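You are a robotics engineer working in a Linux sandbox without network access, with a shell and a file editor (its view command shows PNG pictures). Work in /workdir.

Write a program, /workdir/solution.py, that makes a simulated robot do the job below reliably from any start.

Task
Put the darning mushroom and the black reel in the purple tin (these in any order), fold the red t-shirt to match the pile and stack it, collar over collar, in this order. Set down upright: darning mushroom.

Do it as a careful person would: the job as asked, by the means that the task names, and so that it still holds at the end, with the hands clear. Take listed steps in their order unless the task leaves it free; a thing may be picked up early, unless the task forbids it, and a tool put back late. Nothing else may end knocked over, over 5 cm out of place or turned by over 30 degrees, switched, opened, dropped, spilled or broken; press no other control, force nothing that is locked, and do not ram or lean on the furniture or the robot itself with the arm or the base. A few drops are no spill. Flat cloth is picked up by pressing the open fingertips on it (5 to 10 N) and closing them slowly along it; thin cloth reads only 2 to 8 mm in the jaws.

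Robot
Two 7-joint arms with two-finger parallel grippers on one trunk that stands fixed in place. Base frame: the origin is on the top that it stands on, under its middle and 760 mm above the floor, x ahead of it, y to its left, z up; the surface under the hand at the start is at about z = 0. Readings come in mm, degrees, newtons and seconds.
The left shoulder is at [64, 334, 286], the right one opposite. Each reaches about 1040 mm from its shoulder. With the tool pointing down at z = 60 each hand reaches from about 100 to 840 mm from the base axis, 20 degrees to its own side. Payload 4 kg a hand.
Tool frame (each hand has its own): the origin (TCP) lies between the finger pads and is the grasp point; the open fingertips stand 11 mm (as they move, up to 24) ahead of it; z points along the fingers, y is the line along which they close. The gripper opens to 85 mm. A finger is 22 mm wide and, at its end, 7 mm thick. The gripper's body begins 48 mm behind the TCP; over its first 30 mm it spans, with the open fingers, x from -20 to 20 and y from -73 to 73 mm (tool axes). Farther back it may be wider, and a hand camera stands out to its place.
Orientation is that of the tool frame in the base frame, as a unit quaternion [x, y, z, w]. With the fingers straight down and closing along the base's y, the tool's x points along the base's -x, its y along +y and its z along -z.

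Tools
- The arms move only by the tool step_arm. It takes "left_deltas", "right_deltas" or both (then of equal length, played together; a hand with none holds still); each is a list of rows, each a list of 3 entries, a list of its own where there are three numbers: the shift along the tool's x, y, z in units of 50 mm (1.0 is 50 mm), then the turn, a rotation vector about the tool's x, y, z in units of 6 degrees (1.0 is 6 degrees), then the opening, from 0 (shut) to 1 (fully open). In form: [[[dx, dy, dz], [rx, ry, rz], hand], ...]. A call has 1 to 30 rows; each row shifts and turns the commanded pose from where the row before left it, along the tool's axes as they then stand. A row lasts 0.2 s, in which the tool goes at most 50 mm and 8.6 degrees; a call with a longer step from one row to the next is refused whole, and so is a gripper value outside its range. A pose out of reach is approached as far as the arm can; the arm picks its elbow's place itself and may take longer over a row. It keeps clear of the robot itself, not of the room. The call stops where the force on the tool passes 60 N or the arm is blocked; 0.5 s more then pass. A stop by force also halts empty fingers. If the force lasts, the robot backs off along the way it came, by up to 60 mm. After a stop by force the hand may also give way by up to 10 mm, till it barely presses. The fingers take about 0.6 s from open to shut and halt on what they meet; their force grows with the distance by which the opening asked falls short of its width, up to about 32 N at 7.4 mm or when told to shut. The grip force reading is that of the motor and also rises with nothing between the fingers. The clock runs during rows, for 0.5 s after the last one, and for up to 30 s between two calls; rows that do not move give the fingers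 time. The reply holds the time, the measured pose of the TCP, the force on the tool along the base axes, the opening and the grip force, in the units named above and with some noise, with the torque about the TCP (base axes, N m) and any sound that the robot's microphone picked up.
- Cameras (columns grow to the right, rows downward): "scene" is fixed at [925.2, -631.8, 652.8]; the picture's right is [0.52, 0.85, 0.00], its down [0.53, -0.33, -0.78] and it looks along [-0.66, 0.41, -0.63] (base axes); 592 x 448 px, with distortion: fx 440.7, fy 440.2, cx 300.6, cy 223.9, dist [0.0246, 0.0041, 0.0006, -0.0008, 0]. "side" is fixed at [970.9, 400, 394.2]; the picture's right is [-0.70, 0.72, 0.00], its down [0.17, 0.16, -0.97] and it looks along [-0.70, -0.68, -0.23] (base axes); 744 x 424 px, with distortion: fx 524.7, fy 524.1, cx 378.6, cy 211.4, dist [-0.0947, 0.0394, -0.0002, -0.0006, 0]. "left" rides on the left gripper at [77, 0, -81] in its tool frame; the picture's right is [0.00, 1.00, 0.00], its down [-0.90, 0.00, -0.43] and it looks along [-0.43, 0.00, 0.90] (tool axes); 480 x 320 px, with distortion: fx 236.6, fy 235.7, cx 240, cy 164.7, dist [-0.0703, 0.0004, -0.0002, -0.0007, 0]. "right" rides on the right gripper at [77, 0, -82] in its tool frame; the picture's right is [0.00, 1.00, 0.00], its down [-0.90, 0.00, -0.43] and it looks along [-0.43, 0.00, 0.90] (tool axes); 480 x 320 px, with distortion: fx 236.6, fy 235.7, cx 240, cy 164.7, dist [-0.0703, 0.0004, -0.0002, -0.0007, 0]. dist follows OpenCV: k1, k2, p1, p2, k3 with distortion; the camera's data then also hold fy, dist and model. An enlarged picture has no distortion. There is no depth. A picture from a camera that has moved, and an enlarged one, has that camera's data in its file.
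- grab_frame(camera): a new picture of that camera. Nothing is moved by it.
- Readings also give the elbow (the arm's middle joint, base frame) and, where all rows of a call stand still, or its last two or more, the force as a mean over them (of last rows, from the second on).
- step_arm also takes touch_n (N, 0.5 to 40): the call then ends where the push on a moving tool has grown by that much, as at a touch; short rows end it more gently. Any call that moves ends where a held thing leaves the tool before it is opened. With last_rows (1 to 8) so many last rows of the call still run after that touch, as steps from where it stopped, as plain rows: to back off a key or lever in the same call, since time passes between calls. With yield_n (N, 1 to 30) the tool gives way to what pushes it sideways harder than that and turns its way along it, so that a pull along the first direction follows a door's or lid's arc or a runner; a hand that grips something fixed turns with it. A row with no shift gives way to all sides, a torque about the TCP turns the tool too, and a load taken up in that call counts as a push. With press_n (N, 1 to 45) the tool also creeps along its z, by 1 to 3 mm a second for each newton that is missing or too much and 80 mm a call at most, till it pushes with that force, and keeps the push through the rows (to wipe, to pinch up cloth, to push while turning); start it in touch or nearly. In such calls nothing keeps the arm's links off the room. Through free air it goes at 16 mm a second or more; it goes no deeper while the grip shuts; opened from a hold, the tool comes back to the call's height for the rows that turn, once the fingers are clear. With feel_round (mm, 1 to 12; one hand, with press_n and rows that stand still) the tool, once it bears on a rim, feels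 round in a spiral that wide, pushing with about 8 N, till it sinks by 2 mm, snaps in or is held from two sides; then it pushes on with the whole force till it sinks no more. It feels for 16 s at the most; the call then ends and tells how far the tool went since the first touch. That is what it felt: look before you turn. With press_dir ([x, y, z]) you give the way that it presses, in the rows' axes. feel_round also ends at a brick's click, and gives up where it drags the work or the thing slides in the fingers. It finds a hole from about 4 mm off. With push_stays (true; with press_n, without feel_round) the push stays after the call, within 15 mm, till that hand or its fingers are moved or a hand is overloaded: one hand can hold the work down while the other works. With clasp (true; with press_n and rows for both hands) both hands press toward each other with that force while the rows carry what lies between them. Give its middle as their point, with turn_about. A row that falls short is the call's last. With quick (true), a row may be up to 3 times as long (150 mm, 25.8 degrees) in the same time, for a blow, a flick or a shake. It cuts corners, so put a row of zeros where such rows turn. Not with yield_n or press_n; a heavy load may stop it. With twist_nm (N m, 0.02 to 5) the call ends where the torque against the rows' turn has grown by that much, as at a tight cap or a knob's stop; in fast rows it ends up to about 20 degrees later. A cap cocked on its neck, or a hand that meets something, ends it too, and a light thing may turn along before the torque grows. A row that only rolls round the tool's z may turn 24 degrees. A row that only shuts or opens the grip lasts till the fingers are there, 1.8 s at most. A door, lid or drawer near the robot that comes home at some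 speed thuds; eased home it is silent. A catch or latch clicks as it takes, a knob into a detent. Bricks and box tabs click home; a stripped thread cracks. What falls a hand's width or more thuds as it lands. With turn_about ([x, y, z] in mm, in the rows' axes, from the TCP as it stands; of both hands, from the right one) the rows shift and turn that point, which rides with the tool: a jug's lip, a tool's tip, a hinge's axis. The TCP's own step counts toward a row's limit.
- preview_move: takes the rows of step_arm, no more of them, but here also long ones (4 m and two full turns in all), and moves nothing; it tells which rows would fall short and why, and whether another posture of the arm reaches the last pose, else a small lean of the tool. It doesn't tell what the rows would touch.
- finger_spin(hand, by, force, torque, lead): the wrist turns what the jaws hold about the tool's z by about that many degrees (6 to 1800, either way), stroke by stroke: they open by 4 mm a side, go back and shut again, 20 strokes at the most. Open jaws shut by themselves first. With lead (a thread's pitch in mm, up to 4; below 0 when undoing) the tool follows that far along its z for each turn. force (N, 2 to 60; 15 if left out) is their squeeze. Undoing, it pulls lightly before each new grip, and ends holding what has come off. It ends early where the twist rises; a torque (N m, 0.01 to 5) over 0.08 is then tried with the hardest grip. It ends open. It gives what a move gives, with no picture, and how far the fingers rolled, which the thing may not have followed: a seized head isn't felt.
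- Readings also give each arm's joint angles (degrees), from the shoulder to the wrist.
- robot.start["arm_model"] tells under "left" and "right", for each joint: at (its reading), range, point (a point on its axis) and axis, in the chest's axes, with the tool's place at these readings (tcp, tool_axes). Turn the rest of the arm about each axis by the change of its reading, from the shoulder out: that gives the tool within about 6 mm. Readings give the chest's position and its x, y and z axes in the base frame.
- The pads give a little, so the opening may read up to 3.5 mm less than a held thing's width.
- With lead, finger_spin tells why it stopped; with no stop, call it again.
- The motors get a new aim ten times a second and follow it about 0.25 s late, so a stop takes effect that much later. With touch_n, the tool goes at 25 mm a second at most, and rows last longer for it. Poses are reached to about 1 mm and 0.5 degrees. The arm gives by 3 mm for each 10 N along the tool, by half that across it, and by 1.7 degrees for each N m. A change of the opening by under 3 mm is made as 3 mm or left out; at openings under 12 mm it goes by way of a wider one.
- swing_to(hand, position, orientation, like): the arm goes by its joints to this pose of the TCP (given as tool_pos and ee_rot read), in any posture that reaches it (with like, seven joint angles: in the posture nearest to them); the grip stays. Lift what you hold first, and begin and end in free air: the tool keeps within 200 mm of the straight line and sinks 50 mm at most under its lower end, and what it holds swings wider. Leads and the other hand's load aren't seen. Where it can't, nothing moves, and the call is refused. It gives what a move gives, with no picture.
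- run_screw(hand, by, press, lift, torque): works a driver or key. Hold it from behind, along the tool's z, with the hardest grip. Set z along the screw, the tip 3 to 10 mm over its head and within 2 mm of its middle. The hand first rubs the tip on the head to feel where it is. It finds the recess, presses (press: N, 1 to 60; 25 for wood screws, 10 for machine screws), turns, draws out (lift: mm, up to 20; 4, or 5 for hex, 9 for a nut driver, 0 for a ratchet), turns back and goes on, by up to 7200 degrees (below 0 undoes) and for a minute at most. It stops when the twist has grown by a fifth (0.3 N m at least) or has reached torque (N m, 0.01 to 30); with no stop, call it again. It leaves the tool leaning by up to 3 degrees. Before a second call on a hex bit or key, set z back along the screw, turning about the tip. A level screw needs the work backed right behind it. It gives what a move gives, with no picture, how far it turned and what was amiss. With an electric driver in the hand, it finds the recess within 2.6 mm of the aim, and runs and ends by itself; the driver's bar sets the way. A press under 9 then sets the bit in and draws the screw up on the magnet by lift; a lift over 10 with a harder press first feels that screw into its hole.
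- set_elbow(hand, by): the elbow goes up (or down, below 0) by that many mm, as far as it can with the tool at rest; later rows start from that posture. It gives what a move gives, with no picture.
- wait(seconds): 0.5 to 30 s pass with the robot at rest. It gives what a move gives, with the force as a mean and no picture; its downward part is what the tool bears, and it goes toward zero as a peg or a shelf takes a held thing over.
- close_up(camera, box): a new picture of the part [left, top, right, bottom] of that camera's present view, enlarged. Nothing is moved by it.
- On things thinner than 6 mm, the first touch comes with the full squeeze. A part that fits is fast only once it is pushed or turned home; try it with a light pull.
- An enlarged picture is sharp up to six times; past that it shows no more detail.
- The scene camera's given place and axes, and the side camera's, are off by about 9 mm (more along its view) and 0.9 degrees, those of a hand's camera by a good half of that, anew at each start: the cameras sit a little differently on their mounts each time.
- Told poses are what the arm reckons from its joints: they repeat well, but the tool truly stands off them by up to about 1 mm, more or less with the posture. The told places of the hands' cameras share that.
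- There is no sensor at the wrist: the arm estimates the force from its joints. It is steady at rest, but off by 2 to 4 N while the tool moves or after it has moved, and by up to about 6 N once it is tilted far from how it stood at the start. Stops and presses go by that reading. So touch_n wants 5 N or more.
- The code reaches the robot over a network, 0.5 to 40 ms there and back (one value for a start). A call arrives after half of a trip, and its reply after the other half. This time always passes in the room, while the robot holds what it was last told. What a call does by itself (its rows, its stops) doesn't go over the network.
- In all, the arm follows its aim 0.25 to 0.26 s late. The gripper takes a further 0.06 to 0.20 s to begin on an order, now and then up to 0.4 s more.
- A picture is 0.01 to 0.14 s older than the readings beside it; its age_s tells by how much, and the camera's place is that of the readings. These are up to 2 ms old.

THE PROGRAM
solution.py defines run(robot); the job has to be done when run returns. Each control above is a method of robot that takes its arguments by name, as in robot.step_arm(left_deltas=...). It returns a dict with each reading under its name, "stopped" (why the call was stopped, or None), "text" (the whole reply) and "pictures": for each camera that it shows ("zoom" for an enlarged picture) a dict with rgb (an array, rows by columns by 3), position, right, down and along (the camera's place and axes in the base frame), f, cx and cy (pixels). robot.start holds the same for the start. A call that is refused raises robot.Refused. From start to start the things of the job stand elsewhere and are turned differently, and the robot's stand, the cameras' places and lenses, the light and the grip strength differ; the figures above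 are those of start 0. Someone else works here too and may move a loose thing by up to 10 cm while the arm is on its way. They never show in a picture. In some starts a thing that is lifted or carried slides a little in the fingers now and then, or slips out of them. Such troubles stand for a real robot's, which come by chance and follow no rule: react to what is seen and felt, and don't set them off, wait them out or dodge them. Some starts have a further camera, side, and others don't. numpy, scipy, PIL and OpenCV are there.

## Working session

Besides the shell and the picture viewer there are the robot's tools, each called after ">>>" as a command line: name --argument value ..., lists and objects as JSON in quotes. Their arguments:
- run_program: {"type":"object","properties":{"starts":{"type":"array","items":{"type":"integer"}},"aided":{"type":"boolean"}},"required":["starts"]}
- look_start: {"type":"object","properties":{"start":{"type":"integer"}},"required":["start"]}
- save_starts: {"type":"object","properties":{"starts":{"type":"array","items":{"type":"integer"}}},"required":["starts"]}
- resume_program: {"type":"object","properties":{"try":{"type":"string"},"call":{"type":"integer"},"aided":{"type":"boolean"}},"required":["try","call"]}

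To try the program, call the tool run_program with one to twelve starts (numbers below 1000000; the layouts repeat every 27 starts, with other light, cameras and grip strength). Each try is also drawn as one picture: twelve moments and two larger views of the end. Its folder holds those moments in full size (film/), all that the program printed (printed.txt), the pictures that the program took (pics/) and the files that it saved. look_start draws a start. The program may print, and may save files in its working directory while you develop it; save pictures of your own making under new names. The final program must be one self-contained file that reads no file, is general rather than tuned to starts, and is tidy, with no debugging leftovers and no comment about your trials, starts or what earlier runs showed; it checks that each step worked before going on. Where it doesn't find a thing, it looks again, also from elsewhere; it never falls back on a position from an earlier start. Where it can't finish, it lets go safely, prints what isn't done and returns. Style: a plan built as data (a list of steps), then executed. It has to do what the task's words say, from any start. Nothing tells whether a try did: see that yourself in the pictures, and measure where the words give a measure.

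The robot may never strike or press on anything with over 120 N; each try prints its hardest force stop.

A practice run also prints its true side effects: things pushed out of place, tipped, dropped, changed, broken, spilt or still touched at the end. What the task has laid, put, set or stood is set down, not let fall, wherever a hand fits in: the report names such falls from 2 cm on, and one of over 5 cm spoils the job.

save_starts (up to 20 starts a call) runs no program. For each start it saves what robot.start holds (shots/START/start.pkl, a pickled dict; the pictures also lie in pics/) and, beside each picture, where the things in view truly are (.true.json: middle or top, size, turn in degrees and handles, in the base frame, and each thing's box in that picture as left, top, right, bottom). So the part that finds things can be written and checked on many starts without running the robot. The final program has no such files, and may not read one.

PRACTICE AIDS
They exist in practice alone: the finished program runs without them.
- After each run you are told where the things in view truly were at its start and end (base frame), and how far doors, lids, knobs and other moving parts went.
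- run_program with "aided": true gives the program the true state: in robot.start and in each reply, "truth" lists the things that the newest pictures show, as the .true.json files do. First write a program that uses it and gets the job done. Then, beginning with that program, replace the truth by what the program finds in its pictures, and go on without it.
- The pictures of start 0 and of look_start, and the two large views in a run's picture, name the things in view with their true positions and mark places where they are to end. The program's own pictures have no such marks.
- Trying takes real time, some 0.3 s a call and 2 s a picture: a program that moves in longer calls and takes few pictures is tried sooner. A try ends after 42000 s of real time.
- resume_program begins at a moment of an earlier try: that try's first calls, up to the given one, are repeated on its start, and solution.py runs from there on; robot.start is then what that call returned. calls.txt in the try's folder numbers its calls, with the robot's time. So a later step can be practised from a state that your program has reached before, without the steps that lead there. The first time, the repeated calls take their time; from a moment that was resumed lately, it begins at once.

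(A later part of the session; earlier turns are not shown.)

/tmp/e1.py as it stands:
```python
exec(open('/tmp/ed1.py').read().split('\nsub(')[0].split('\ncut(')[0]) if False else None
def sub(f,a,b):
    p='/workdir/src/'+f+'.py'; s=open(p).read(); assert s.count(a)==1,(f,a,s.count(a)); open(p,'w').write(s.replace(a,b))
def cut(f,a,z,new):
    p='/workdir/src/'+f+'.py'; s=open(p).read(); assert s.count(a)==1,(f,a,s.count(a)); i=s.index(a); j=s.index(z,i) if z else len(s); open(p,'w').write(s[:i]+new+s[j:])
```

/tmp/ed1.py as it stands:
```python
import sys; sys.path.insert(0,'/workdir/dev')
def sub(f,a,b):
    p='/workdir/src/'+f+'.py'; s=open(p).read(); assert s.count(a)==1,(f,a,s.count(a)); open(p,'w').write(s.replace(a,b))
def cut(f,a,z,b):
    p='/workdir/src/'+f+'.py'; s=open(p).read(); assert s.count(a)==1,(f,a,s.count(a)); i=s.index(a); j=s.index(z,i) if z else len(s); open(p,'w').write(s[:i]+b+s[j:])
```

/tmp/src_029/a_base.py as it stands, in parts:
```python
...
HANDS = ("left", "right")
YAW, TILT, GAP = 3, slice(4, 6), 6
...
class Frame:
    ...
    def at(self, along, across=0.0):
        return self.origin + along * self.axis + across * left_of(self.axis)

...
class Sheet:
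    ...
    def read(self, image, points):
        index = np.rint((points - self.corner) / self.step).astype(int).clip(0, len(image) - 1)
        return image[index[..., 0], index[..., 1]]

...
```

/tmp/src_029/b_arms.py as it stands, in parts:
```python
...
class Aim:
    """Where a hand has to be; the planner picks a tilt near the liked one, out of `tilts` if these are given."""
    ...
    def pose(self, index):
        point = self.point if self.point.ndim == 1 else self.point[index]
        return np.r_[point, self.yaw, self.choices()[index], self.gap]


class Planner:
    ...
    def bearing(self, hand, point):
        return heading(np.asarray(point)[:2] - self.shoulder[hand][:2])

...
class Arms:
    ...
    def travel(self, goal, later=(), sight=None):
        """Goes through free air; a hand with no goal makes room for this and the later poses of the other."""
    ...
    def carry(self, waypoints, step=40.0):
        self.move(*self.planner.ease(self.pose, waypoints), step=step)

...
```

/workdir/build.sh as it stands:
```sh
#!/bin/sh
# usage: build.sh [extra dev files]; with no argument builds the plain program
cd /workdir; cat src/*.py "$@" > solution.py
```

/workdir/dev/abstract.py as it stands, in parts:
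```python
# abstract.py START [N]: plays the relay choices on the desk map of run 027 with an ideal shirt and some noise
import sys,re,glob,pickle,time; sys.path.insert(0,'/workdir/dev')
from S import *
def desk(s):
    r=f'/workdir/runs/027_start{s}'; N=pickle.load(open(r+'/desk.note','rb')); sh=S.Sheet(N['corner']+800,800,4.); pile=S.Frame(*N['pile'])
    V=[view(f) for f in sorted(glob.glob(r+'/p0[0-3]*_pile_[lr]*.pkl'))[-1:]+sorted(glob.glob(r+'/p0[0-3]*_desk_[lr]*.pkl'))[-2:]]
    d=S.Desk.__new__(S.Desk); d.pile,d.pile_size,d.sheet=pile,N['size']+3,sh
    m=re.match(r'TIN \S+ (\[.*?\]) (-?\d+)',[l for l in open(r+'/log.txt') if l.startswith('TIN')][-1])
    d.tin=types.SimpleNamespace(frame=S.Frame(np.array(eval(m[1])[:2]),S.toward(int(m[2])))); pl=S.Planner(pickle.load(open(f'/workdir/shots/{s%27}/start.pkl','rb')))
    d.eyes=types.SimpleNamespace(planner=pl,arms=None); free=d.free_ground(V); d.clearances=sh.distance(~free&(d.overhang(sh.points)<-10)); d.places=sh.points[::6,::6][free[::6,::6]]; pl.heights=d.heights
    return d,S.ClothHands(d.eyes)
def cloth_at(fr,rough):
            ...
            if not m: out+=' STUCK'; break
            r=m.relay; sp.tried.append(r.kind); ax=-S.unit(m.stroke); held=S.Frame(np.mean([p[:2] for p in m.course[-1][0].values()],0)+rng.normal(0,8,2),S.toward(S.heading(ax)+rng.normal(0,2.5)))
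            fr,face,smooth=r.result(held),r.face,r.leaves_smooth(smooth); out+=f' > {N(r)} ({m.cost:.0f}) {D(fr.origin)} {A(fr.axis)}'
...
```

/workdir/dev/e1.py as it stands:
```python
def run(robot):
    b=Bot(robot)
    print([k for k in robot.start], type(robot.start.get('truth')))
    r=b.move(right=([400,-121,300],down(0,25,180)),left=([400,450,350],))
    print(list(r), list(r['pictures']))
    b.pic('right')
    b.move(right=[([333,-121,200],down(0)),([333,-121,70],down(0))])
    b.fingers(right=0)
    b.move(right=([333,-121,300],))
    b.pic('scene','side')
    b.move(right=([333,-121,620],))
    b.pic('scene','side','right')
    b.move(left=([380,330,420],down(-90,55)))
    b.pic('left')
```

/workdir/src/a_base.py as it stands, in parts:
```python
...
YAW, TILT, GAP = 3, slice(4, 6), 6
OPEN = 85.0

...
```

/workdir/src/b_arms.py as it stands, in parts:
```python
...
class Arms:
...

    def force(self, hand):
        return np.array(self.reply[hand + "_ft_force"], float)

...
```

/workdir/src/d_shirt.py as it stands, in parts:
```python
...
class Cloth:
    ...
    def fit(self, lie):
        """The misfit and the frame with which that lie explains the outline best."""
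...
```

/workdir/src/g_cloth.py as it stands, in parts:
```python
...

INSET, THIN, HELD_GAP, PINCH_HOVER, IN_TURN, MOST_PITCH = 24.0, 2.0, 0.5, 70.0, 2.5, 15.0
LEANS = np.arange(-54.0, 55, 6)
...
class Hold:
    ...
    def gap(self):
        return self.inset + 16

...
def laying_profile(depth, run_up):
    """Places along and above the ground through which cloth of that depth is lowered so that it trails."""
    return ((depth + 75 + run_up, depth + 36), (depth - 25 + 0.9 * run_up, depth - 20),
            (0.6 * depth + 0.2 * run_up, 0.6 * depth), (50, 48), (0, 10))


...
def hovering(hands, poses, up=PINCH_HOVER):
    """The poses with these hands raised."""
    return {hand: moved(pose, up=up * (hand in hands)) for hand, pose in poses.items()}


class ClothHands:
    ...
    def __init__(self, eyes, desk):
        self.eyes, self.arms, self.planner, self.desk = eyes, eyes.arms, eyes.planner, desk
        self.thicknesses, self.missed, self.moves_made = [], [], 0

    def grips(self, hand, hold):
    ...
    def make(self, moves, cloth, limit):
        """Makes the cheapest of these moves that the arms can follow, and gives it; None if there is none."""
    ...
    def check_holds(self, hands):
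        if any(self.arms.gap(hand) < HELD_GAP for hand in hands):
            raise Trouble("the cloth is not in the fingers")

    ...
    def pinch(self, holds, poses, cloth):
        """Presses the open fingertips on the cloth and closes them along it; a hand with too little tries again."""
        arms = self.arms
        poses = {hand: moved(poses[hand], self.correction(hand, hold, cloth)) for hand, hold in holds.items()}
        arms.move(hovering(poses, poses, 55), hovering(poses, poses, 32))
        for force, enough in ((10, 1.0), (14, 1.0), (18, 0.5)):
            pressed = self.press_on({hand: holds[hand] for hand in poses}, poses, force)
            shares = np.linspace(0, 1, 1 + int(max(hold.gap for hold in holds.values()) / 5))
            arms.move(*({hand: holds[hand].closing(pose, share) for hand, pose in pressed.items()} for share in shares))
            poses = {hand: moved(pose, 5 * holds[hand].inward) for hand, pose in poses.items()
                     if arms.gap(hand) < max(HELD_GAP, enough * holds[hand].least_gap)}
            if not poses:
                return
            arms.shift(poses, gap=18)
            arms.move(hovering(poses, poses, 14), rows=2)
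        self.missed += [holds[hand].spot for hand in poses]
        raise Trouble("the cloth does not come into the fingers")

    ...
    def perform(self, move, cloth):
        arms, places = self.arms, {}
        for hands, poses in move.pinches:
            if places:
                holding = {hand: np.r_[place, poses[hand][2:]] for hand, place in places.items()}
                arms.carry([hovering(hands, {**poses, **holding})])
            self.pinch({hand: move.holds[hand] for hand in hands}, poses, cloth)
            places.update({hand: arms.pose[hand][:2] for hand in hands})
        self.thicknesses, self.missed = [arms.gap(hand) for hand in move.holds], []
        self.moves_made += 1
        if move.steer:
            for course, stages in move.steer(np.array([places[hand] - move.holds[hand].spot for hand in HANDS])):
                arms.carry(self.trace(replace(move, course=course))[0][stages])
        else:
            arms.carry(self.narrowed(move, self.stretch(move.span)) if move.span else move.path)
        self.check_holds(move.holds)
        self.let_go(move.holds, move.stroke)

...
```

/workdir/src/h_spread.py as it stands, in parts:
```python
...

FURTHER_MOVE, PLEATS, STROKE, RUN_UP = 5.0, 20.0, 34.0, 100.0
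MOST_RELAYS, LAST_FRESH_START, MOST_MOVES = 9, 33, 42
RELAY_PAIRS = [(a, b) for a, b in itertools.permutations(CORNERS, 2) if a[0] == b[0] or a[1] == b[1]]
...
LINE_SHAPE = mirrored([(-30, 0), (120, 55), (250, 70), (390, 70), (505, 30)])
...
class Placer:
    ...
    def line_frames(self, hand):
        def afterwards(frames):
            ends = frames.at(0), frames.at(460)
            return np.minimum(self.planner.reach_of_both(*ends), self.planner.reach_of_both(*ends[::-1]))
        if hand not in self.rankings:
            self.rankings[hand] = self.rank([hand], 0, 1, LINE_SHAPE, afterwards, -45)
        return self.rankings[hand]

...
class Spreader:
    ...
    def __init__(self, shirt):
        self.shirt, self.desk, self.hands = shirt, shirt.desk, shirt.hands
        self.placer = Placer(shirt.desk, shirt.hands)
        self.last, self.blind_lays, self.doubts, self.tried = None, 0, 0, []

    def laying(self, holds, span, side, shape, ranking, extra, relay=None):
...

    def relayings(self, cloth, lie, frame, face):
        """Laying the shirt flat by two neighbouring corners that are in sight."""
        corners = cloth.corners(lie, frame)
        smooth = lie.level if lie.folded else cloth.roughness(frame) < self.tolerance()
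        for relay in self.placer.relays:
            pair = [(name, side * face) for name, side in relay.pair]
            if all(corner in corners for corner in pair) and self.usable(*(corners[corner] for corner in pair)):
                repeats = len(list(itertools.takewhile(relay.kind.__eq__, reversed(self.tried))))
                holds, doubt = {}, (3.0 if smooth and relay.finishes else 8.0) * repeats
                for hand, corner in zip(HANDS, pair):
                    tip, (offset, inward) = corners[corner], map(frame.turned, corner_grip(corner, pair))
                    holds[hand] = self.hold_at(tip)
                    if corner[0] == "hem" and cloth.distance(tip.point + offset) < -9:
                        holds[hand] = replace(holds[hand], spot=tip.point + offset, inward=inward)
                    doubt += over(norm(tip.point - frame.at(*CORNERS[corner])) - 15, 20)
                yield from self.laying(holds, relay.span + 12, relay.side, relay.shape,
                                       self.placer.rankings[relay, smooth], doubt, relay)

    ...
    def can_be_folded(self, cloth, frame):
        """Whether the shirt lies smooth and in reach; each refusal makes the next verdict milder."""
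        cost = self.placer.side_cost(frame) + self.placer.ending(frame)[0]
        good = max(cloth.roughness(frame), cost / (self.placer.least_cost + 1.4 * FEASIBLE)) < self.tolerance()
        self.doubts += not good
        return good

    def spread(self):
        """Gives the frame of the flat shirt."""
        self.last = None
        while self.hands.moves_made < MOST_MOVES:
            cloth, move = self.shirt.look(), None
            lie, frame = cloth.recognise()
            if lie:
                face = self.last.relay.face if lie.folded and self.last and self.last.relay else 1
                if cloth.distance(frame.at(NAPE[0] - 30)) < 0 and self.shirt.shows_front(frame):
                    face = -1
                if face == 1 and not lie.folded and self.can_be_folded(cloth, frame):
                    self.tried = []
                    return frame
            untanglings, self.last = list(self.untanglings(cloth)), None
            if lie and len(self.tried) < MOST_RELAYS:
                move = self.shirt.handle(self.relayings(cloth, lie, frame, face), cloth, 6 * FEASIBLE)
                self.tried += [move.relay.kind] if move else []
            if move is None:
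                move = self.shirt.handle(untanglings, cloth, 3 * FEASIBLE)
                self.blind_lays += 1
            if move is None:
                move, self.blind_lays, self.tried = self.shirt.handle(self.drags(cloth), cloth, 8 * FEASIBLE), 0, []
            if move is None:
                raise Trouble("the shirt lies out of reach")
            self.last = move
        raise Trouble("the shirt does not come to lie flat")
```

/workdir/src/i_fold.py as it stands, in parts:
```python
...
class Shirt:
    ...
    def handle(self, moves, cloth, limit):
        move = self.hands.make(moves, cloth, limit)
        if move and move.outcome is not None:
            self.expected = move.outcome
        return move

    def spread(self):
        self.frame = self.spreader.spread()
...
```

```bash
cd /workdir && grep -E "^(LOOK|LIE|CHOSE|VERDICT|NECK|TRY|STEP|##|STRETCH|CORR|NOT)" runs/029_start2171/log.txt | sed -n '1,60p' | cut -c1-200; grep -n -B3 -A8 "left the tool" runs/029_start2174/log.txt | cut -c1-220 | head -30
```

```text
NECK p020_pile_zleft.pkl 0.017 true face 
NECK p020_pile_zleft.pkl 0.119 true face 
LOOK p024_look_right.pkl t=109.3 wall=1093 spread 0.18 truth [[323, -387, 1], [303, -337, 2], [321, -227, 1], [388, -382, 1], [331, -313, 56]] 0.18 117.0
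LIE None
CHOSE None cpu 0.0
TRY drags
CHOSE cost 4.6 span 0 right [329, -410] in 97 -> [296, -683, 10] stroke -100 cpu 0.1
CORR p025_pinch_right.pkl [-3, -3]
LOOK p030_look_right.pkl t=139.3 wall=1547 spread 0.33 truth [[346, -621, 2], [293, -391, 10], [338, -253, 2], [353, -554, 1], [352, -359, 11]] 0.35 46.0
LIE None
CHOSE cost 3.0 span 470 left [341, -280] in -61 -> [522, -66, 11] right [307, -674] in 71 -> [522, -536, 10] stroke 0 cpu 0.5
CORR p031_pinch_left.pkl [-4, 6]
CORR p032_pinch_right.pkl [-2, 0]
STRETCH 470 -> 470
LOOK p040_look_right.pkl t=177.7 wall=2288 spread 0.50 truth [[448, -574, 16], [319, -302, 19], [565, -83, -2], [362, -482, 1], [388, -242, 2]] 0.52 30.0
LIE (4, [666, -195], -142, 8.3, [('hem', -1), ('cuff', 1)])
NECK p041_face_zright.pkl 0.04 true face 1
TRY relayings
CHOSE None cpu 0.0
CHOSE cost 15.2 span 290 left [555, -112] in -108 -> [352, -564, 22] right [344, -314] in -56 -> [67, -614, 20] stroke -80 cpu 3.1
NOT READY
CHOSE cost 16.3 span 290 left [344, -314] in -21 -> [352, -564, 20] right [524, -529] in 139 -> [67, -614, 14] stroke -80 cpu 2.8
NOT READY
CHOSE cost 16.3 span 290 left [555, -112] in -108 -> [424, -564, 24] right [344, -314] in -21 -> [139, -614, 12] stroke -80 cpu 2.8
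NOT READY
CHOSE cost 16.6 span 290 left [555, -112] in -108 -> [352, -564, 20] right [344, -314] in -21 -> [67, -614, 18] stroke -80 cpu 2.8
NOT READY
CHOSE cost 17.2 span 290 left [555, -112] in -143 -> [352, -564, 18] right [344, -314] in -56 -> [67, -614, 20] stroke -80 cpu 2.8
NOT READY
CHOSE None cpu 2.9
TRY drags
CHOSE cost 2.5 span 0 right [555, -112] in -108 -> [306, -685, 10] stroke -100 cpu 0.1
CORR p042_pinch_right.pkl [-1, 7]
LOOK p047_look_right.pkl t=279.2 wall=3211 spread 0.42 truth [[369, -185, 7], [374, -415, 1], [298, -691, 1], [414, -295, 1], [319, -486, 2]] 0.45 40.0
LIE None
CHOSE cost 2.0 span 470 left [364, -214] in -106 -> [522, -66, 14] right [308, -677] in 83 -> [522, -536, 10] stroke 0 cpu 0.4
CORR p048_pinch_left.pkl [-1, 6]
CORR p049_pinch_right.pkl [0, 0]
STRETCH 470 -> 476
LOOK p057_look_right.pkl t=316.5 wall=4026 spread 0.66 truth [[524, -50, 4], [333, -255, 2], [518, -545, 4], [207, -193, 5], [292, -434, 2]] 0.68 26.0
LIE (4, [623, -163], -142, 3.6, [('hem', -1), ('cuff', 1), ('cuff', -1)])
NECK p058_face_zright.pkl 0.017 true face 1
TRY relayings
CHOSE cost 10.6 span 339 left [230, -201] in -40 -> [114, -132, 16] right [530, -87] in -52 -> [114, -471, 15] stroke -180 cpu 0.4
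CORR p059_pinch_left.pkl [-5, 3]
CORR p060_pinch_right.pkl [1, 7]
STRETCH 339 -> 342
LOOK p071_look_left.pkl t=365.7 wall=4767 spread 0.91 truth [[72, -471, 16], [354, -548, 2], [558, -281, 7], [109, -134, 7], [353, -126, 2]] 0.94 18.0
LIE (0, [210, -524], 71, 2.4, [('hem', 1), ('hem', -1), ('cuff', 1), ('cuff', -1)])
NECK p072_face_zleft.pkl 0.118 true face -1
TRY relayings
CHOSE cost 16.6 span 460 left [123, -147] in -38 -> [194, -123, 12] right [537, -289] in 159 -> [273, -576, 12] stroke -170 cpu 3.2
CORR p073_pinch_left.pkl [-7, -3]
CORR p074_pinch_right.pkl [2, 1]
STRETCH 460 -> 460
LOOK p083_look_left.pkl t=411.6 wall=5877 spread 0.71 truth [[536, -145, 2], [569, -457, 11], [280, -584, 5], [209, -116, 19], [345, -337, 6]] 0.73 25.0
LIE (1, [559, -301], -173, 0.8, [('hem', 1), ('hem', -1), ('cuff', 1), ('cuff', -1)])
TRY relayings
CHOSE cost 17.4 span 339 left [220, -129] in -23 -> [114, -132, 13] right [523, -179] in -83 -> [114, -471, 15] stroke -180 cpu 0.8
CORR p084_pinch_left.pkl [-4, -3]
100-  . stretch t=166.1 n9 [133s] l [607 -51 82 14 3 -15] F[-2 -4 -1] g5.6 j[26 52 -7 66 -7 52 -40] | r [484 -502 81 -156 -6 14] F[2 5 0] g1.6 j[-31 42 -4 88 -8 63 -124] 
101-STRETCH 470 -> 470
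102-  . carry t=170.7 n20 [201s] l [629 -153 343 60 18 -25] F[0 0 -2] g0.0 j[38 39 5 48 -14 64 -92] | r [863 -560 344 -110 41 -12] F[1 1 0] g1.2 j[-18 44 -6 46 7 47 -97] 
103:  ! stopped in row 19 (left hand): the held thing left the tool; the commanded pose is now the measured one
104:  trouble in perform stopped in row 19 (left hand): the held thing left the tool; the commanded pose is now the measured one
105:## spread the shirt face down: stopped in row 19 (left hand): the held thing left the tool; the commanded pose is now the measured one
106-  . recover t=173.1 n8 [286s] r [863 -559 90 -110 41 -12] F[0 1 0] g1.2 j[-16 57 -1 69 6 11 -99] 
107-  . recover t=177.0 n16 [539s] r [865 -560 30 -110 42 -12] F[-1 3 3] g1.2 j[-16 62 0 69 5 5 -98] 
108-  ! stopped in row 16 (right hand): the force on the tool changed by as much as was asked; the commanded pose now lies on the row's line, as far along as the tool got
109-  . recover t=178.2 n1 [95s] l [629 -153 344 60 18 -25] F[0 0 -2] g42.4 j[38 39 5 48 -14 64 -92] 
110-  . recover t=179.3 n1 [75s] r [863 -561 28 -110 42 -13] F[1 0 3] g44.0 j[-16 62 0 70 4 5 -98] 
111-  . recover t=180.4 n2 [40s] r [863 -560 106 -110 41 -12] F[-1 2 0] g42.4 j[-16 55 0 68 3 13 -97] 
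112-  . look t=181.6 n2 [18s] r [865 -560 180 -110 35 -12] F[0 1 1] g42.4 j[-15 53 0 54 5 36 -98] 
113-  . look t=184.7 swing [8s] l [468 -268 251 -8 18 -10] F[1 -1 0] g42.4 j[62 47 4 45 7 71 -52] like[60 47 0 45 0 71 -52]
```

```bash
cd /workdir && cat > /tmp/ed31.py <<'E'
exec(open('/tmp/e1.py').read())
sub('g_cloth','INSET, THIN, HELD_GAP, PINCH_HOVER, IN_TURN, MOST_PITCH = 24.0, 2.0, 0.5, 70.0, 2.5, 15.0','INSET, THIN, PINCH_HOVER, IN_TURN, MOST_PITCH = 24.0, 2.0, 70.0, 2.5, 15.0')
sub('a_base','OPEN = 85.0','OPEN, HELD_GAP = 85.0, 0.5')
sub('b_arms','''    def force(self, hand):''','''    def holding(self):
        return [hand for hand in HANDS if self.pose[hand][GAP] == 0 and self.gap(hand) >= HELD_GAP]

    def force(self, hand):''')
sub('j_job','''        arms = self.arms
        holding = [hand for hand in HANDS if arms.pose[hand][GAP] == 0 and arms.gap(hand) > HELD_GAP]
''','''        arms, holding = self.arms, self.arms.holding()
''')
sub('g_cloth','''        self.thicknesses, self.missed, self.moves_made = [], [], 0
''','''        self.thicknesses, self.missed, self.pinched, self.moves_made = [], [], {}, 0
''')
sub('g_cloth','''        self.moves_made += 1
''','''        self.pinched = dict(arms.pose)
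        self.moves_made += 1
''')
sub('g_cloth','''        if any(self.arms.gap(hand) < HELD_GAP for hand in hands):''','''        if not set(hands) <= set(self.arms.holding()):''')
sub('i_fold','''        move = self.hands.make(moves, cloth, limit)
        if move and''','''        try:
            move = self.hands.make(moves, cloth, limit)
        except Trouble:
            self.bring_down()
            raise
        if move and''')
sub('i_fold','''    def spread(self):''','''    def bring_down(self):
        """Brings cloth that a mishap has left hanging back to where two hands took it, or lays it out with one."""
        arms, planner = self.eyes.arms, self.eyes.planner
        high = [hand for hand in arms.holding() if arms.pose[hand][2] > 170]
        if len(high) == 2:
            arms.carry([hovering(HANDS, self.hands.pinched)])
        elif high:
            hand, frame = high[0], self.spreader.placer.line_frames(high[0])[0][1]
            points = [np.r_[frame.at(along), height] for along, height in laying_profile(LINE_SHAPE[:, 0].max(), 0)]
            path = [planner.fit({hand: Aim(point, planner.bearing(hand, point))})[0] for point in points]
            self.expected = np.array([frame.at(*place) for place in LINE_SHAPE])
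            arms.travel(path[0], path[1:])
            arms.carry(path[1:])

    def spread(self):''')
sub('h_spread','FURTHER_MOVE, PLEATS, STROKE, RUN_UP = 5.0, 20.0,','FURTHER_MOVE, PLEATS, STROKE, RUN_UP = 9.0, 24.0,')
sub('h_spread','MOST_RELAYS, LAST_FRESH_START, MOST_MOVES = 9,','MOST_RELAYS, LAST_FRESH_START, MOST_MOVES = 12,')
sub('h_spread','''                repeats = len(list(itertools.takewhile(relay.kind.__eq__, reversed(self.tried))))
                holds, doubt = {}, (3.0 if smooth and relay.finishes else 8.0) * repeats
''','''                holds, doubt = {}, self.weariness(relay, smooth)
''')
sub('h_spread','''    def relayings(self''','''    def weariness(self, relay, smooth):
        """A cost for a kind of relay that has just been made, and for one that keeps coming round to no end."""
        repeats = len(list(itertools.takewhile(lambda tried: tried.kind == relay.kind, reversed(self.tried))))
        rounds = self.tried.count(relay) * (relay.kind != "cuff" and not relay.finishes)
        return (3.0 if smooth and relay.finishes else 8.0) * repeats + 6.0 * rounds

    def relayings(self''')
sub('h_spread','[move.relay.kind] if move','[move.relay] if move')
sub('h_spread','''        self.last, self.blind_lays, self.doubts, self.tried = None, 0, 0, []
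''','''        self.last, self.blind_lays, self.doubts, self.tried, self.passed_at = None, 0, 0, [], None
''')
sub('h_spread','''                if face == 1 and not lie.folded and self.can_be_folded(cloth, frame):
                    self.tried = []
                    return frame
''','''                fresh = self.passed_at != self.hands.moves_made
                if face == 1 and not lie.folded and fresh and self.can_be_folded(cloth, frame):
                    self.tried, self.passed_at = [], self.hands.moves_made
                    return frame
''')
E
python3 /tmp/ed31.py && awk 'length>120' src/*.py; sed -i 's/S.ClothHands(d.eyes)/S.ClothHands(d.eyes,d)/; s/sp.tried.append(r.kind)/sp.tried.append(r)/' dev/abstract.py; cat dev/S.py | head -20; ./build.sh; (python3 dev/abstract.py 1082 12 > /tmp/absA.txt 2>&1 & python3 dev/abstract.py 1080 12 > /tmp/absB.txt 2>&1; wait); cat /tmp/absA.txt /tmp/absB.txt
```

```text
import sys,glob,types,pickle,os,numpy as np,cv2
from PIL import Image
S=types.ModuleType('sol'); sys.modules['sol']=S; exec(compile(''.join(open(f).read() for f in sorted(glob.glob('/workdir/src/*.py'))),'sol','exec'),S.__dict__)
_pl={}; WB=True; CAL=not os.environ.get('NOCAL'); OFF=pickle.load(open('/workdir/dev/offsets.pkl','rb'))
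def view(f):
    p=pickle.load(open(f,'rb')); cam=f[:-4].split('_')[-1].lstrip('z'); st=int(f.split('start')[1].split('/')[0]); gp=f'/workdir/shots/{st}/start.pkl'
    v=S.View(p,p['gains'] if 'gains' in p else S.white_gains(pickle.load(open(gp,'rb'))['pictures'][cam]['rgb']) if os.path.exists(gp) and WB else 1.)
    if cam in S.HANDS and 'pose' in p and CAL: v.position+=S.axes_of(p['pose'][cam])@p.get('offset',OFF.get((st,cam),np.zeros(3)))
    v.T={}; v.p=p; v.name=f.split('start')[1].replace('.pkl','')
    for t in p.get('truth') or []:
        if 'centre' in t: v.T[t['name']]=t
    cam=f[:-4].split('_')[-1]; cam=cam[1:] if cam[0]=='z' else cam; v.cam=cam; v.zoom=f[:-4].split('_')[-1][0]=='z'
    if 'pose' in p:
        i=int(f.split('start')[1].split('/')[0])%27
        if i not in _pl: _pl[i]=S.Planner(pickle.load(open(f'/workdir/shots/{i}/start.pkl','rb')))
        for h,pose in p['pose'].items():
            first=len(S.HAND_BALLS)*(h==cam); v.hide_balls(_pl[i].balls(h,pose)[first:],S.RADII[first:])
            if h==cam: v.hide_fingers(pose)
    return v
def show(ims,cols,gamma=.75):
start 1082 pile 2 cpu 156 least 7.0
  smooth True h+1 h-1 f+1 rank 0.0 shirt [99, -177] 8 fold 12.0
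  smooth True c+1 c-1 f-1 rank 9.3 shirt [501, -108] -172 fold 31.0
  smooth True h-1 h+1 f+1 rank 15.7 shirt [96, -277] 18 fold 9.2
  smooth True h-1 c-1 f+1 rank 21.3 shirt [248, 134] -86 fold 20.6
  smooth False c+1 c-1 f-1 rank 0.0 shirt [501, -108] -172 fold 31.0
  smooth False h+1 h-1 f+1 rank 9.9 shirt [56, -47] -12 fold 23.2
  smooth False h-1 c-1 f+1 rank 12.1 shirt [248, 134] -86 fold 20.6
  smooth False c+1 h+1 f+1 rank 12.3 shirt [131, -266] 62 fold 15.8
  line left [(np.float64(0.4), [256, -420], 68), (np.float64(0.4), [279, -445], 88), (np.float64(0.6), [206, -466], 88)]
  line right [(np.float64(0.2), [177, -585], 78), (np.float64(0.2), [252, -516], 88), (np.float64(0.3), [180, -513], 88)]
  sheet 470 1 [(np.float64(0.2), [146, -199], 8), (np.float64(0.4), [149, -127], 8), (np.float64(1.0), [203, 15], -62)]
  sheet 470 -1 [(np.float64(2.9), [507, -166], 178), (np.float64(3.7), [437, -115], 168), (np.float64(5.7), [510, -94], 178)]
  sheet 290 1 [(np.float64(4.0), [57, -27], -12), (np.float64(6.9), [102, -101], -2), (np.float64(11.9), [131, 18], -52)]
  sheet 290 -1 [(np.float64(11.0), [282, -373], 88), (np.float64(20.6), [401, -402], 118), (np.float64(21.2), [353, -400], 98)]
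[72, -165] 6 f+1: > c+1 c-1 f-1 (1) [484, -108] -171 > h+1 h-1 f+1 (4) [111, -1] -24 DONE in 2 cost 12.4
[129, -307] 44 f-1: > c+1 c-1 f-1 (12) [521, -47] -175 > h+1 h-1 f+1 (4) [111, -5] -22 DONE in 2 cost 12.8
[177, -349] 61 f+1: > c+1 h+1 f+1 (34) [160, -258] 64 > c-1 h-1 f-1 (21) [301, -389] 92 > h+1 h-1 f+1 (17) [57, -29] -15 > c+1 c-1 f-1 (1) [494, -82] -170 > h+1 h-1 f+1 (4) [118, -5] -23 DONE in 5 cost 13.2
[254, -374] 81 f+1: > h-1 h+1 f-1 (31) [84, -2] -23 > c-1 c+1 f+1 (13) [510, -76] -170 > c-1 h-1 f-1 (24) [305, -391] 91 > h+1 h-1 f+1 (19) [43, -40] -12 > c+1 c-1 f-1 (1) [503, -113] -172 > h+1 h-1 f+1 (4) [128, 1] -24 DONE in 6 cost 14.4
[406, -315] 111 f+1: > c+1 h+1 f+1 (23) [108, -282] 58 > c-1 h-1 f-1 (23) [296, -400] 91 > h+1 h-1 f+1 (28) [69, -61] -9 > c+1 c-1 f-1 (3) [509, -121] -175 > h+1 h-1 f+1 (4) [111, 7] -23 DONE in 5 cost 12.6
[501, -187] 151 f+1: > h+1 c+1 f-1 (32) [246, 142] -87 > h+1 h-1 f+1 (18) [63, -48] -11 > c+1 c-1 f-1 (3) [496, -126] -174 > h+1 h-1 f+1 (4) [116, 7] -20 DONE in 4 cost 14.2
[522, -146] 177 f-1: > c+1 c-1 f-1 (3) [514, -134] -175 > h+1 h-1 f+1 (4) [105, -15] -19 DONE in 2 cost 13.1
[479, -15] -138 f+1: > h-1 c-1 f+1 (18) [241, 136] -87 > h+1 h-1 f+1 (16) [60, -42] -17 > c+1 c-1 f-1 (4) [502, -103] -173 > h+1 h-1 f+1 (4) [121, 6] -23 DONE in 4 cost 14.1
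[338, 75] -108 f-1: > h-1 c-1 f+1 (13) [242, 136] -87 > h+1 h-1 f+1 (16) [54, -58] -16 > c+1 c-1 f-1 (4) [492, -87] -169 > h+1 h-1 f+1 (4) [104, 0] -24 DONE in 4 cost 12.6
[248, 82] -78 f+1: > h+1 h-1 f+1 (14) [64, -48] -11 > c+1 c-1 f-1 (3) [500, -102] -171 > h+1 h-1 f+1 (4) [104, -6] -27 DONE in 3 cost 12.4
[211, 117] -68 f+1: > h-1 c-1 f+1 (21) [201, 21] -70 > h+1 h-1 f+1 (15) [54, -33] -10 > c+1 c-1 f-1 (4) [496, -109] -171 > h+1 h-1 f+1 (4) [95, -5] -23 DONE in 4 cost 13.1
[103, -13] -33 f+1: > c+1 c-1 f-1 (3) [496, -102] -171 > h+1 h-1 f+1 (4) [115, 8] -18 DONE in 2 cost 15.0
start 1080 pile 48 cpu 173 least 5.0
  smooth True h+1 h-1 f+1 rank 0.0 shirt [5, 7] -18 fold 6.8
  smooth True c+1 c-1 f-1 rank 14.5 shirt [423, -90] -178 fold 30.2
  smooth True c+1 c-1 f+1 rank 15.6 shirt [109, -67] -38 fold 31.0
  smooth True c-1 c+1 f+1 rank 25.2 shirt [416, -33] -168 fold 30.1
  smooth False c+1 c-1 f-1 rank 0.0 shirt [423, -90] -178 fold 30.2
  smooth False c+1 c-1 f+1 rank 1.0 shirt [109, -67] -38 fold 31.0
  smooth False h+1 h-1 f+1 rank 9.5 shirt [5, 7] -18 fold 6.8
  smooth False c-1 c+1 f+1 rank 10.7 shirt [416, -33] -168 fold 30.1
  line left [(np.float64(1.1), [-73, 39], 2), (np.float64(2.1), [-52, 123], -18), (np.float64(2.5), [449, -70], 162)]
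  line right [(np.float64(0.4), [458, 134], -148), (np.float64(0.5), [-54, -302], 42), (np.float64(0.7), [63, -358], 52)]
  sheet 470 1 [(np.float64(3.1), [23, -102], -18), (np.float64(3.7), [107, -122], -8), (np.float64(5.6), [70, -189], 2)]
  sheet 470 -1 [(np.float64(3.3), [411, -170], 162), (np.float64(4.0), [480, -139], 172), (np.float64(4.4), [303, -301], 132)]
  sheet 290 1 [(np.float64(3.1), [26, -34], -18), (np.float64(3.9), [57, -103], -8), (np.float64(5.3), [4, -152], -8)]
  sheet 290 -1 [(np.float64(6.3), [480, -139], 172), (np.float64(9.9), [474, -275], 162), (np.float64(12.6), [443, -205], 172)]
[106, -171] 12 f+1: > h+1 h-1 f+1 (13) [6, -10] -21 > c+1 c-1 f-1 (6) [424, -108] -179 > h+1 h-1 f+1 (6) [-18, -75] -7 DONE in 3 cost 9.5
[88, -175] 16 f+1: > h+1 h-1 f+1 (13) [9, 7] -17 > c+1 c-1 f-1 (8) [388, -157] -176 > h+1 h-1 f+1 (6) [-34, -70] -9 DONE in 3 cost 10.3
[168, -340] 60 f+1: > c+1 h+1 f+1 (21) [111, -315] 77 > c-1 h-1 f-1 (29) [130, -308] 80 > c+1 c-1 f-1 (21) [424, -89] -176 > h+1 h-1 f+1 (6) [-29, -94] -5 DONE in 4 cost 12.9
[284, -382] 84 f-1: > c-1 h-1 f-1 (14) [109, -316] 75 > c+1 c-1 f-1 (18) [431, -74] -177 > h+1 h-1 f+1 (6) [-28, -91] -8 DONE in 3 cost 11.4
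[449, -269] 126 f+1: > c-1 c+1 f+1 (19) [413, -19] -165 > h+1 h-1 f+1 (21) [1, 0] -17 DONE in 2 cost 7.8
[483, -197] 151 f-1: STUCK
[523, -122] -168 f-1: > c+1 c-1 f-1 (6) [415, -93] -176 > h+1 h-1 f+1 (6) [-22, -93] -7 DONE in 2 cost 10.9
[490, 51] -138 f+1: > c-1 c+1 f+1 (33) [495, -40] -169 > h-1 h+1 f-1 (26) [15, 14] -20 > c-1 c+1 f+1 (28) [427, -49] -170 > h-1 h+1 f-1 (31) [26, 29] -15 STUCK
[381, 82] -120 f-1: > h+1 h-1 f+1 (16) [7, 11] -18 > c+1 c-1 f-1 (8) [374, -151] -178 > h+1 h-1 f+1 (6) [-14, -83] -15 DONE in 3 cost 11.1
[290, 111] -80 f-1: > h-1 h+1 f-1 (22) [-3, -14] -20 > c-1 h-1 f-1 (16) [105, -324] 74 > c+1 c-1 f-1 (17) [426, -85] -179 > h+1 h-1 f+1 (6) [-13, -75] -9 DONE in 4 cost 9.5
[222, 85] -65 f+1: > h+1 h-1 f+1 (12) [-23, -79] -8 > c+1 c-1 f-1 (7) [418, -104] -179 > h+1 h-1 f+1 (6) [-16, -74] -12 DONE in 3 cost 8.7
[148, -24] -35 f-1: > h-1 h+1 f-1 (21) [-22, -13] -17 > c-1 h-1 f-1 (14) [102, -333] 73 > c+1 c-1 f-1 (16) [427, -118] 180 > h+1 h-1 f+1 (6) [-23, -73] -10 DONE in 4 cost 9.6
```

```bash
cd /workdir && grep -h -E "VERDICT True" runs/029_start*/log.txt | cut -c1-150; for s in 2161 2166 2169 2170 2173 2177 2178 2181 2182 2185; do echo -n "$s $((s%27)) "; grep -h "^DESK" runs/029_start$s/log.txt | cut -c1-60; done
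mkdir -p /tmp/old/dev && sed "s#/workdir/src/#/tmp/src_029/#" dev/S.py > /tmp/old/dev/S.py && sed "s#/workdir/dev'#/tmp/old/dev'#; s/S.ClothHands(d.eyes,d)/S.ClothHands(d.eyes)/; s/sp.tried.append(r)/sp.tried.append(r.kind)/" dev/abstract.py > /tmp/old/dev/abstract.py; (python3 /tmp/old/dev/abstract.py 1082 12 > /tmp/absA0.txt 2>&1 & python3 /tmp/old/dev/abstract.py 1080 12 > /tmp/absB0.txt 2>&1; wait); cat /tmp/absA0.txt /tmp/absB0.txt
```

```text
VERDICT True doubts 0 rough 0.52 (mean 0.7 p96 3 ridges 0.13) side 2.0 end 9.0 least 6.8
VERDICT True doubts 4 rough 0.82 (mean 0.9 p96 5 ridges 0.20) side 0.1 end 6.7 least 5.7
VERDICT True doubts 3 rough 1.07 (mean 0.6 p96 5 ridges 0.26) side 1.7 end 9.1 least 7.1
VERDICT True doubts 2 rough 0.99 (mean 1.3 p96 7 ridges 0.24) side 0.5 end 8.0 least 6.8
VERDICT True doubts 4 rough 1.15 (mean 2.2 p96 15 ridges 0.13) side 0.1 end 5.7 least 5.8
VERDICT True doubts 2 rough 1.07 (mean 0.7 p96 5 ridges 0.26) side 0.7 end 8.5 least 6.9
VERDICT True doubts 0 rough 0.48 (mean 0.7 p96 3 ridges 0.12) side 0.2 end 7.7 least 4.8
VERDICT True doubts 0 rough 0.28 (mean 0.4 p96 3 ridges 0.07) side 0.1 end 7.1 least 4.8
2161 1 DESK [407, 278] 1 [224, 189] true [404.0, 280.0, 40.0] 91.0 
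2166 6 DESK [409, 282] 2 [225, 189] true [404.0, 280.0, 40.0] 91.0 
2169 9 DESK [442, 8] 46 [225, 190] true [436.0, 5.0, 40.0] 136.0 pl
2170 10 DESK [407, 281] 2 [225, 188] true [404.0, 280.0, 40.0] 91.0 
2173 13 DESK [446, 2] 48 [226, 190] true [442.0, -2.0, 40.0] 136.0 p
2177 17 DESK [446, -11] 47 [228, 191] true [441.0, -11.0, 40.0] 136.
2178 18 DESK [436, 0] 46 [227, 192] true [432.0, 0.0, 40.0] 136.0 pl
2181 21 DESK [409, 282] 2 [224, 188] true [404.0, 280.0, 41.0] 91.0 
2182 22 DESK [406, 286] 2 [225, 188] true [404.0, 280.0, 40.0] 91.0 
2185 25 DESK [445, -8] 47 [225, 190] true [441.0, -11.0, 40.0] 136.0
start 1082 pile 2 cpu 149 least 7.0
  smooth True h+1 h-1 f+1 rank 0.0 shirt [99, -177] 8 fold 12.0
  smooth True c+1 c-1 f-1 rank 5.3 shirt [501, -108] -172 fold 31.0
  smooth True h-1 c-1 f+1 rank 13.3 shirt [248, 134] -86 fold 20.6
  smooth True c+1 h+1 f+1 rank 13.6 shirt [131, -266] 62 fold 15.7
  smooth False c+1 c-1 f-1 rank 0.0 shirt [501, -108] -172 fold 31.0
  smooth False h+1 h-1 f+1 rank 5.9 shirt [56, -47] -12 fold 23.2
  smooth False h-1 c-1 f+1 rank 8.1 shirt [248, 134] -86 fold 20.6
  smooth False c+1 h+1 f+1 rank 8.3 shirt [131, -266] 62 fold 15.7
  line left [(np.float64(0.4), [256, -420], 68), (np.float64(0.4), [279, -445], 88), (np.float64(0.6), [206, -466], 88)]
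  line right [(np.float64(0.2), [177, -585], 78), (np.float64(0.2), [252, -516], 88), (np.float64(0.3), [180, -513], 88)]
  sheet 470 1 [(np.float64(0.2), [146, -199], 8), (np.float64(0.4), [149, -127], 8), (np.float64(1.0), [203, 15], -62)]
  sheet 470 -1 [(np.float64(2.9), [507, -166], 178), (np.float64(3.7), [437, -115], 168), (np.float64(4.6), [434, -187], 158)]
  sheet 290 1 [(np.float64(3.2), [55, -75], -12), (np.float64(5.1), [58, -3], -12), (np.float64(5.2), [99, -173], -2)]
  sheet 290 -1 [(np.float64(11.0), [282, -373], 88), (np.float64(20.5), [279, -445], 88), (np.float64(20.6), [401, -402], 118)]
[72, -165] 6 f+1: > c+1 c-1 f-1 (1) [484, -108] -171 > h+1 h-1 f+1 (4) [111, -1] -24 DONE in 2 cost 12.4
[129, -307] 44 f-1: > c+1 c-1 f-1 (12) [521, -47] -175 > h+1 h-1 f+1 (4) [111, -5] -22 DONE in 2 cost 12.8
[177, -349] 61 f+1: > c+1 h+1 f+1 (31) [160, -258] 64 > c-1 h-1 f-1 (18) [301, -389] 92 > h+1 h-1 f+1 (14) [57, -29] -15 > c+1 c-1 f-1 (1) [494, -82] -170 > h+1 h-1 f+1 (4) [118, -5] -23 DONE in 5 cost 13.2
[254, -374] 81 f+1: > h-1 h+1 f-1 (24) [84, -2] -23 > c-1 c+1 f+1 (13) [510, -76] -170 > c-1 h-1 f-1 (19) [305, -391] 91 > h+1 h-1 f+1 (16) [43, -40] -12 > c+1 c-1 f-1 (1) [503, -113] -172 > h+1 h-1 f+1 (4) [128, 1] -24 DONE in 6 cost 14.4
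[406, -315] 111 f+1: > c+1 h+1 f+1 (20) [108, -282] 58 > c-1 h-1 f-1 (20) [296, -400] 91 > h+1 h-1 f+1 (16) [69, -61] -9 > c+1 c-1 f-1 (3) [509, -121] -175 > h+1 h-1 f+1 (4) [111, 7] -23 DONE in 5 cost 12.6
[501, -187] 151 f+1: > c-1 c+1 f+1 (17) [519, -175] -173 > c-1 h-1 f-1 (14) [314, -389] 93 > h+1 h-1 f+1 (16) [50, -56] -14 > c+1 c-1 f-1 (4) [508, -89] -170 > h+1 h-1 f+1 (4) [110, 6] -20 DONE in 5 cost 13.2
[488, -186] 166 f+1: > c-1 h-1 f-1 (17) [313, -396] 95 > h+1 h-1 f+1 (16) [58, -40] -13 > c+1 c-1 f-1 (2) [493, -109] -173 > h+1 h-1 f+1 (4) [112, 8] -27 DONE in 4 cost 12.1
[509, 11] -154 f+1: > h-1 c-1 f+1 (14) [263, 135] -87 > h+1 h-1 f+1 (12) [50, -50] -15 > c+1 c-1 f-1 (4) [489, -110] -172 > h+1 h-1 f+1 (4) [106, 2] -27 DONE in 4 cost 12.2
[439, 48] -133 f+1: STUCK
[245, 128] -77 f+1: > h+1 h-1 f+1 (12) [56, -45] -16 > c+1 c-1 f-1 (4) [507, -98] -171 > h+1 h-1 f+1 (4) [107, 2] -21 DONE in 3 cost 12.7
[171, 60] -56 f-1: > h+1 c+1 f-1 (20) [160, 53] -62 > c-1 c+1 f+1 (15) [498, -117] -174 > c-1 h-1 f-1 (15) [293, -407] 91 > c+1 h+1 f+1 (26) [140, -262] 60 > c+1 c-1 f-1 (19) [495, -125] -176 > h+1 h-1 f+1 (4) [98, 1] -22 DONE in 6 cost 12.9
[120, 41] -36 f+1: > c+1 c-1 f-1 (2) [495, -88] -170 > h+1 h-1 f+1 (4) [115, 18] -22 DONE in 2 cost 13.5
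start 1080 pile 48 cpu 169 least 5.0
  smooth True h+1 h-1 f+1 rank 0.0 shirt [5, 7] -18 fold 6.8
  smooth True c+1 c-1 f-1 rank 10.5 shirt [423, -90] -178 fold 30.2
  smooth True c+1 c-1 f+1 rank 11.3 shirt [113, -84] -28 fold 30.4
  smooth True c-1 c+1 f+1 rank 21.2 shirt [416, -33] -168 fold 30.1
  smooth False c+1 c-1 f-1 rank 0.0 shirt [423, -90] -178 fold 30.2
  smooth False c+1 c-1 f+1 rank 0.8 shirt [113, -84] -28 fold 30.4
  smooth False h+1 h-1 f+1 rank 9.0 shirt [-13, -9] -18 fold 7.4
  smooth False c-1 c+1 f+1 rank 10.7 shirt [416, -33] -168 fold 30.1
  line left [(np.float64(1.1), [-73, 39], 2), (np.float64(1.6), [-19, 87], -8), (np.float64(2.1), [-86, 124], -18)]
  line right [(np.float64(0.4), [458, 134], -148), (np.float64(0.5), [-54, -302], 42), (np.float64(0.7), [63, -358], 52)]
  sheet 470 1 [(np.float64(3.1), [23, -102], -18), (np.float64(3.7), [107, -122], -8), (np.float64(5.6), [70, -189], 2)]
  sheet 470 -1 [(np.float64(3.3), [411, -170], 162), (np.float64(4.0), [480, -139], 172), (np.float64(4.0), [406, -272], 152)]
  sheet 290 1 [(np.float64(3.1), [26, -34], -18), (np.float64(3.9), [57, -103], -8), (np.float64(5.3), [4, -152], -8)]
  sheet 290 -1 [(np.float64(6.3), [480, -139], 172), (np.float64(9.9), [474, -275], 162), (np.float64(12.6), [443, -205], 172)]
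[106, -171] 12 f+1: > c+1 c-1 f-1 (13) [424, -128] 179 > h+1 h-1 f+1 (6) [-16, -88] -9 DONE in 2 cost 9.6
[111, -240] 43 f+1: > c-1 h-1 f-1 (26) [138, -302] 77 > c+1 c-1 f-1 (21) [427, -89] -177 > h+1 h-1 f+1 (6) [-15, -90] -6 DONE in 3 cost 9.7
[176, -283] 63 f-1: > c-1 h-1 f-1 (11) [105, -321] 75 > c+1 c-1 f-1 (17) [410, -92] -177 > h+1 h-1 f+1 (6) [-23, -88] -4 DONE in 3 cost 12.0
[300, -350] 88 f+1: > c+1 h+1 f+1 (19) [105, -326] 71 > c-1 c+1 f+1 (22) [421, -67] -172 > h-1 h+1 f-1 (22) [25, 14] -20 > c-1 c+1 f+1 (25) [403, -8] -163 > h+1 h-1 f+1 (10) [7, 8] -22 DONE in 5 cost 9.1
[411, -291] 117 f-1: > c+1 c-1 f-1 (4) [429, -81] -177 > h+1 h-1 f+1 (6) [-21, -74] -8 DONE in 2 cost 9.6
[506, -213] 146 f-1: > c+1 c-1 f-1 (5) [413, -99] -178 > h+1 h-1 f+1 (6) [-25, -90] -6 DONE in 2 cost 11.3
[536, -73] -166 f+1: > c-1 c+1 f+1 (23) [494, -27] -167 > h-1 h+1 f-1 (23) [10, 29] -17 > c-1 c+1 f+1 (29) [398, -16] -165 > h+1 h-1 f+1 (19) [2, -1] -18 DONE in 4 cost 8.9
[512, -25] -152 f-1: > c+1 c-1 f-1 (8) [426, -77] -175 > h+1 h-1 f+1 (6) [-15, -77] -8 DONE in 2 cost 9.5
[456, 49] -132 f-1: > h+1 c+1 f-1 (29) [77, 77] -70 > h-1 c-1 f+1 (26) [96, 116] -68 > c+1 c-1 f-1 (9) [383, -166] -178 > h+1 h-1 f+1 (6) [-29, -76] -10 DONE in 4 cost 10.4
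[338, 39] -99 f+1: > h+1 h-1 f+1 (12) [-11, -15] -21 > c+1 c-1 f-1 (6) [419, -91] -177 > h+1 h-1 f+1 (6) [-23, -79] -8 DONE in 3 cost 9.9
[185, 78] -60 f+1: > h+1 h-1 f+1 (11) [-21, -22] -15 > c+1 c-1 f-1 (6) [431, -97] -179 > h+1 h-1 f+1 (6) [-23, -74] -6 DONE in 3 cost 9.9
[87, -37] -31 f-1: > c-1 h-1 f-1 (12) [102, -320] 74 > c+1 c-1 f-1 (17) [417, -103] -179 > h+1 h-1 f+1 (6) [-27, -74] -9 DONE in 3 cost 9.9
```

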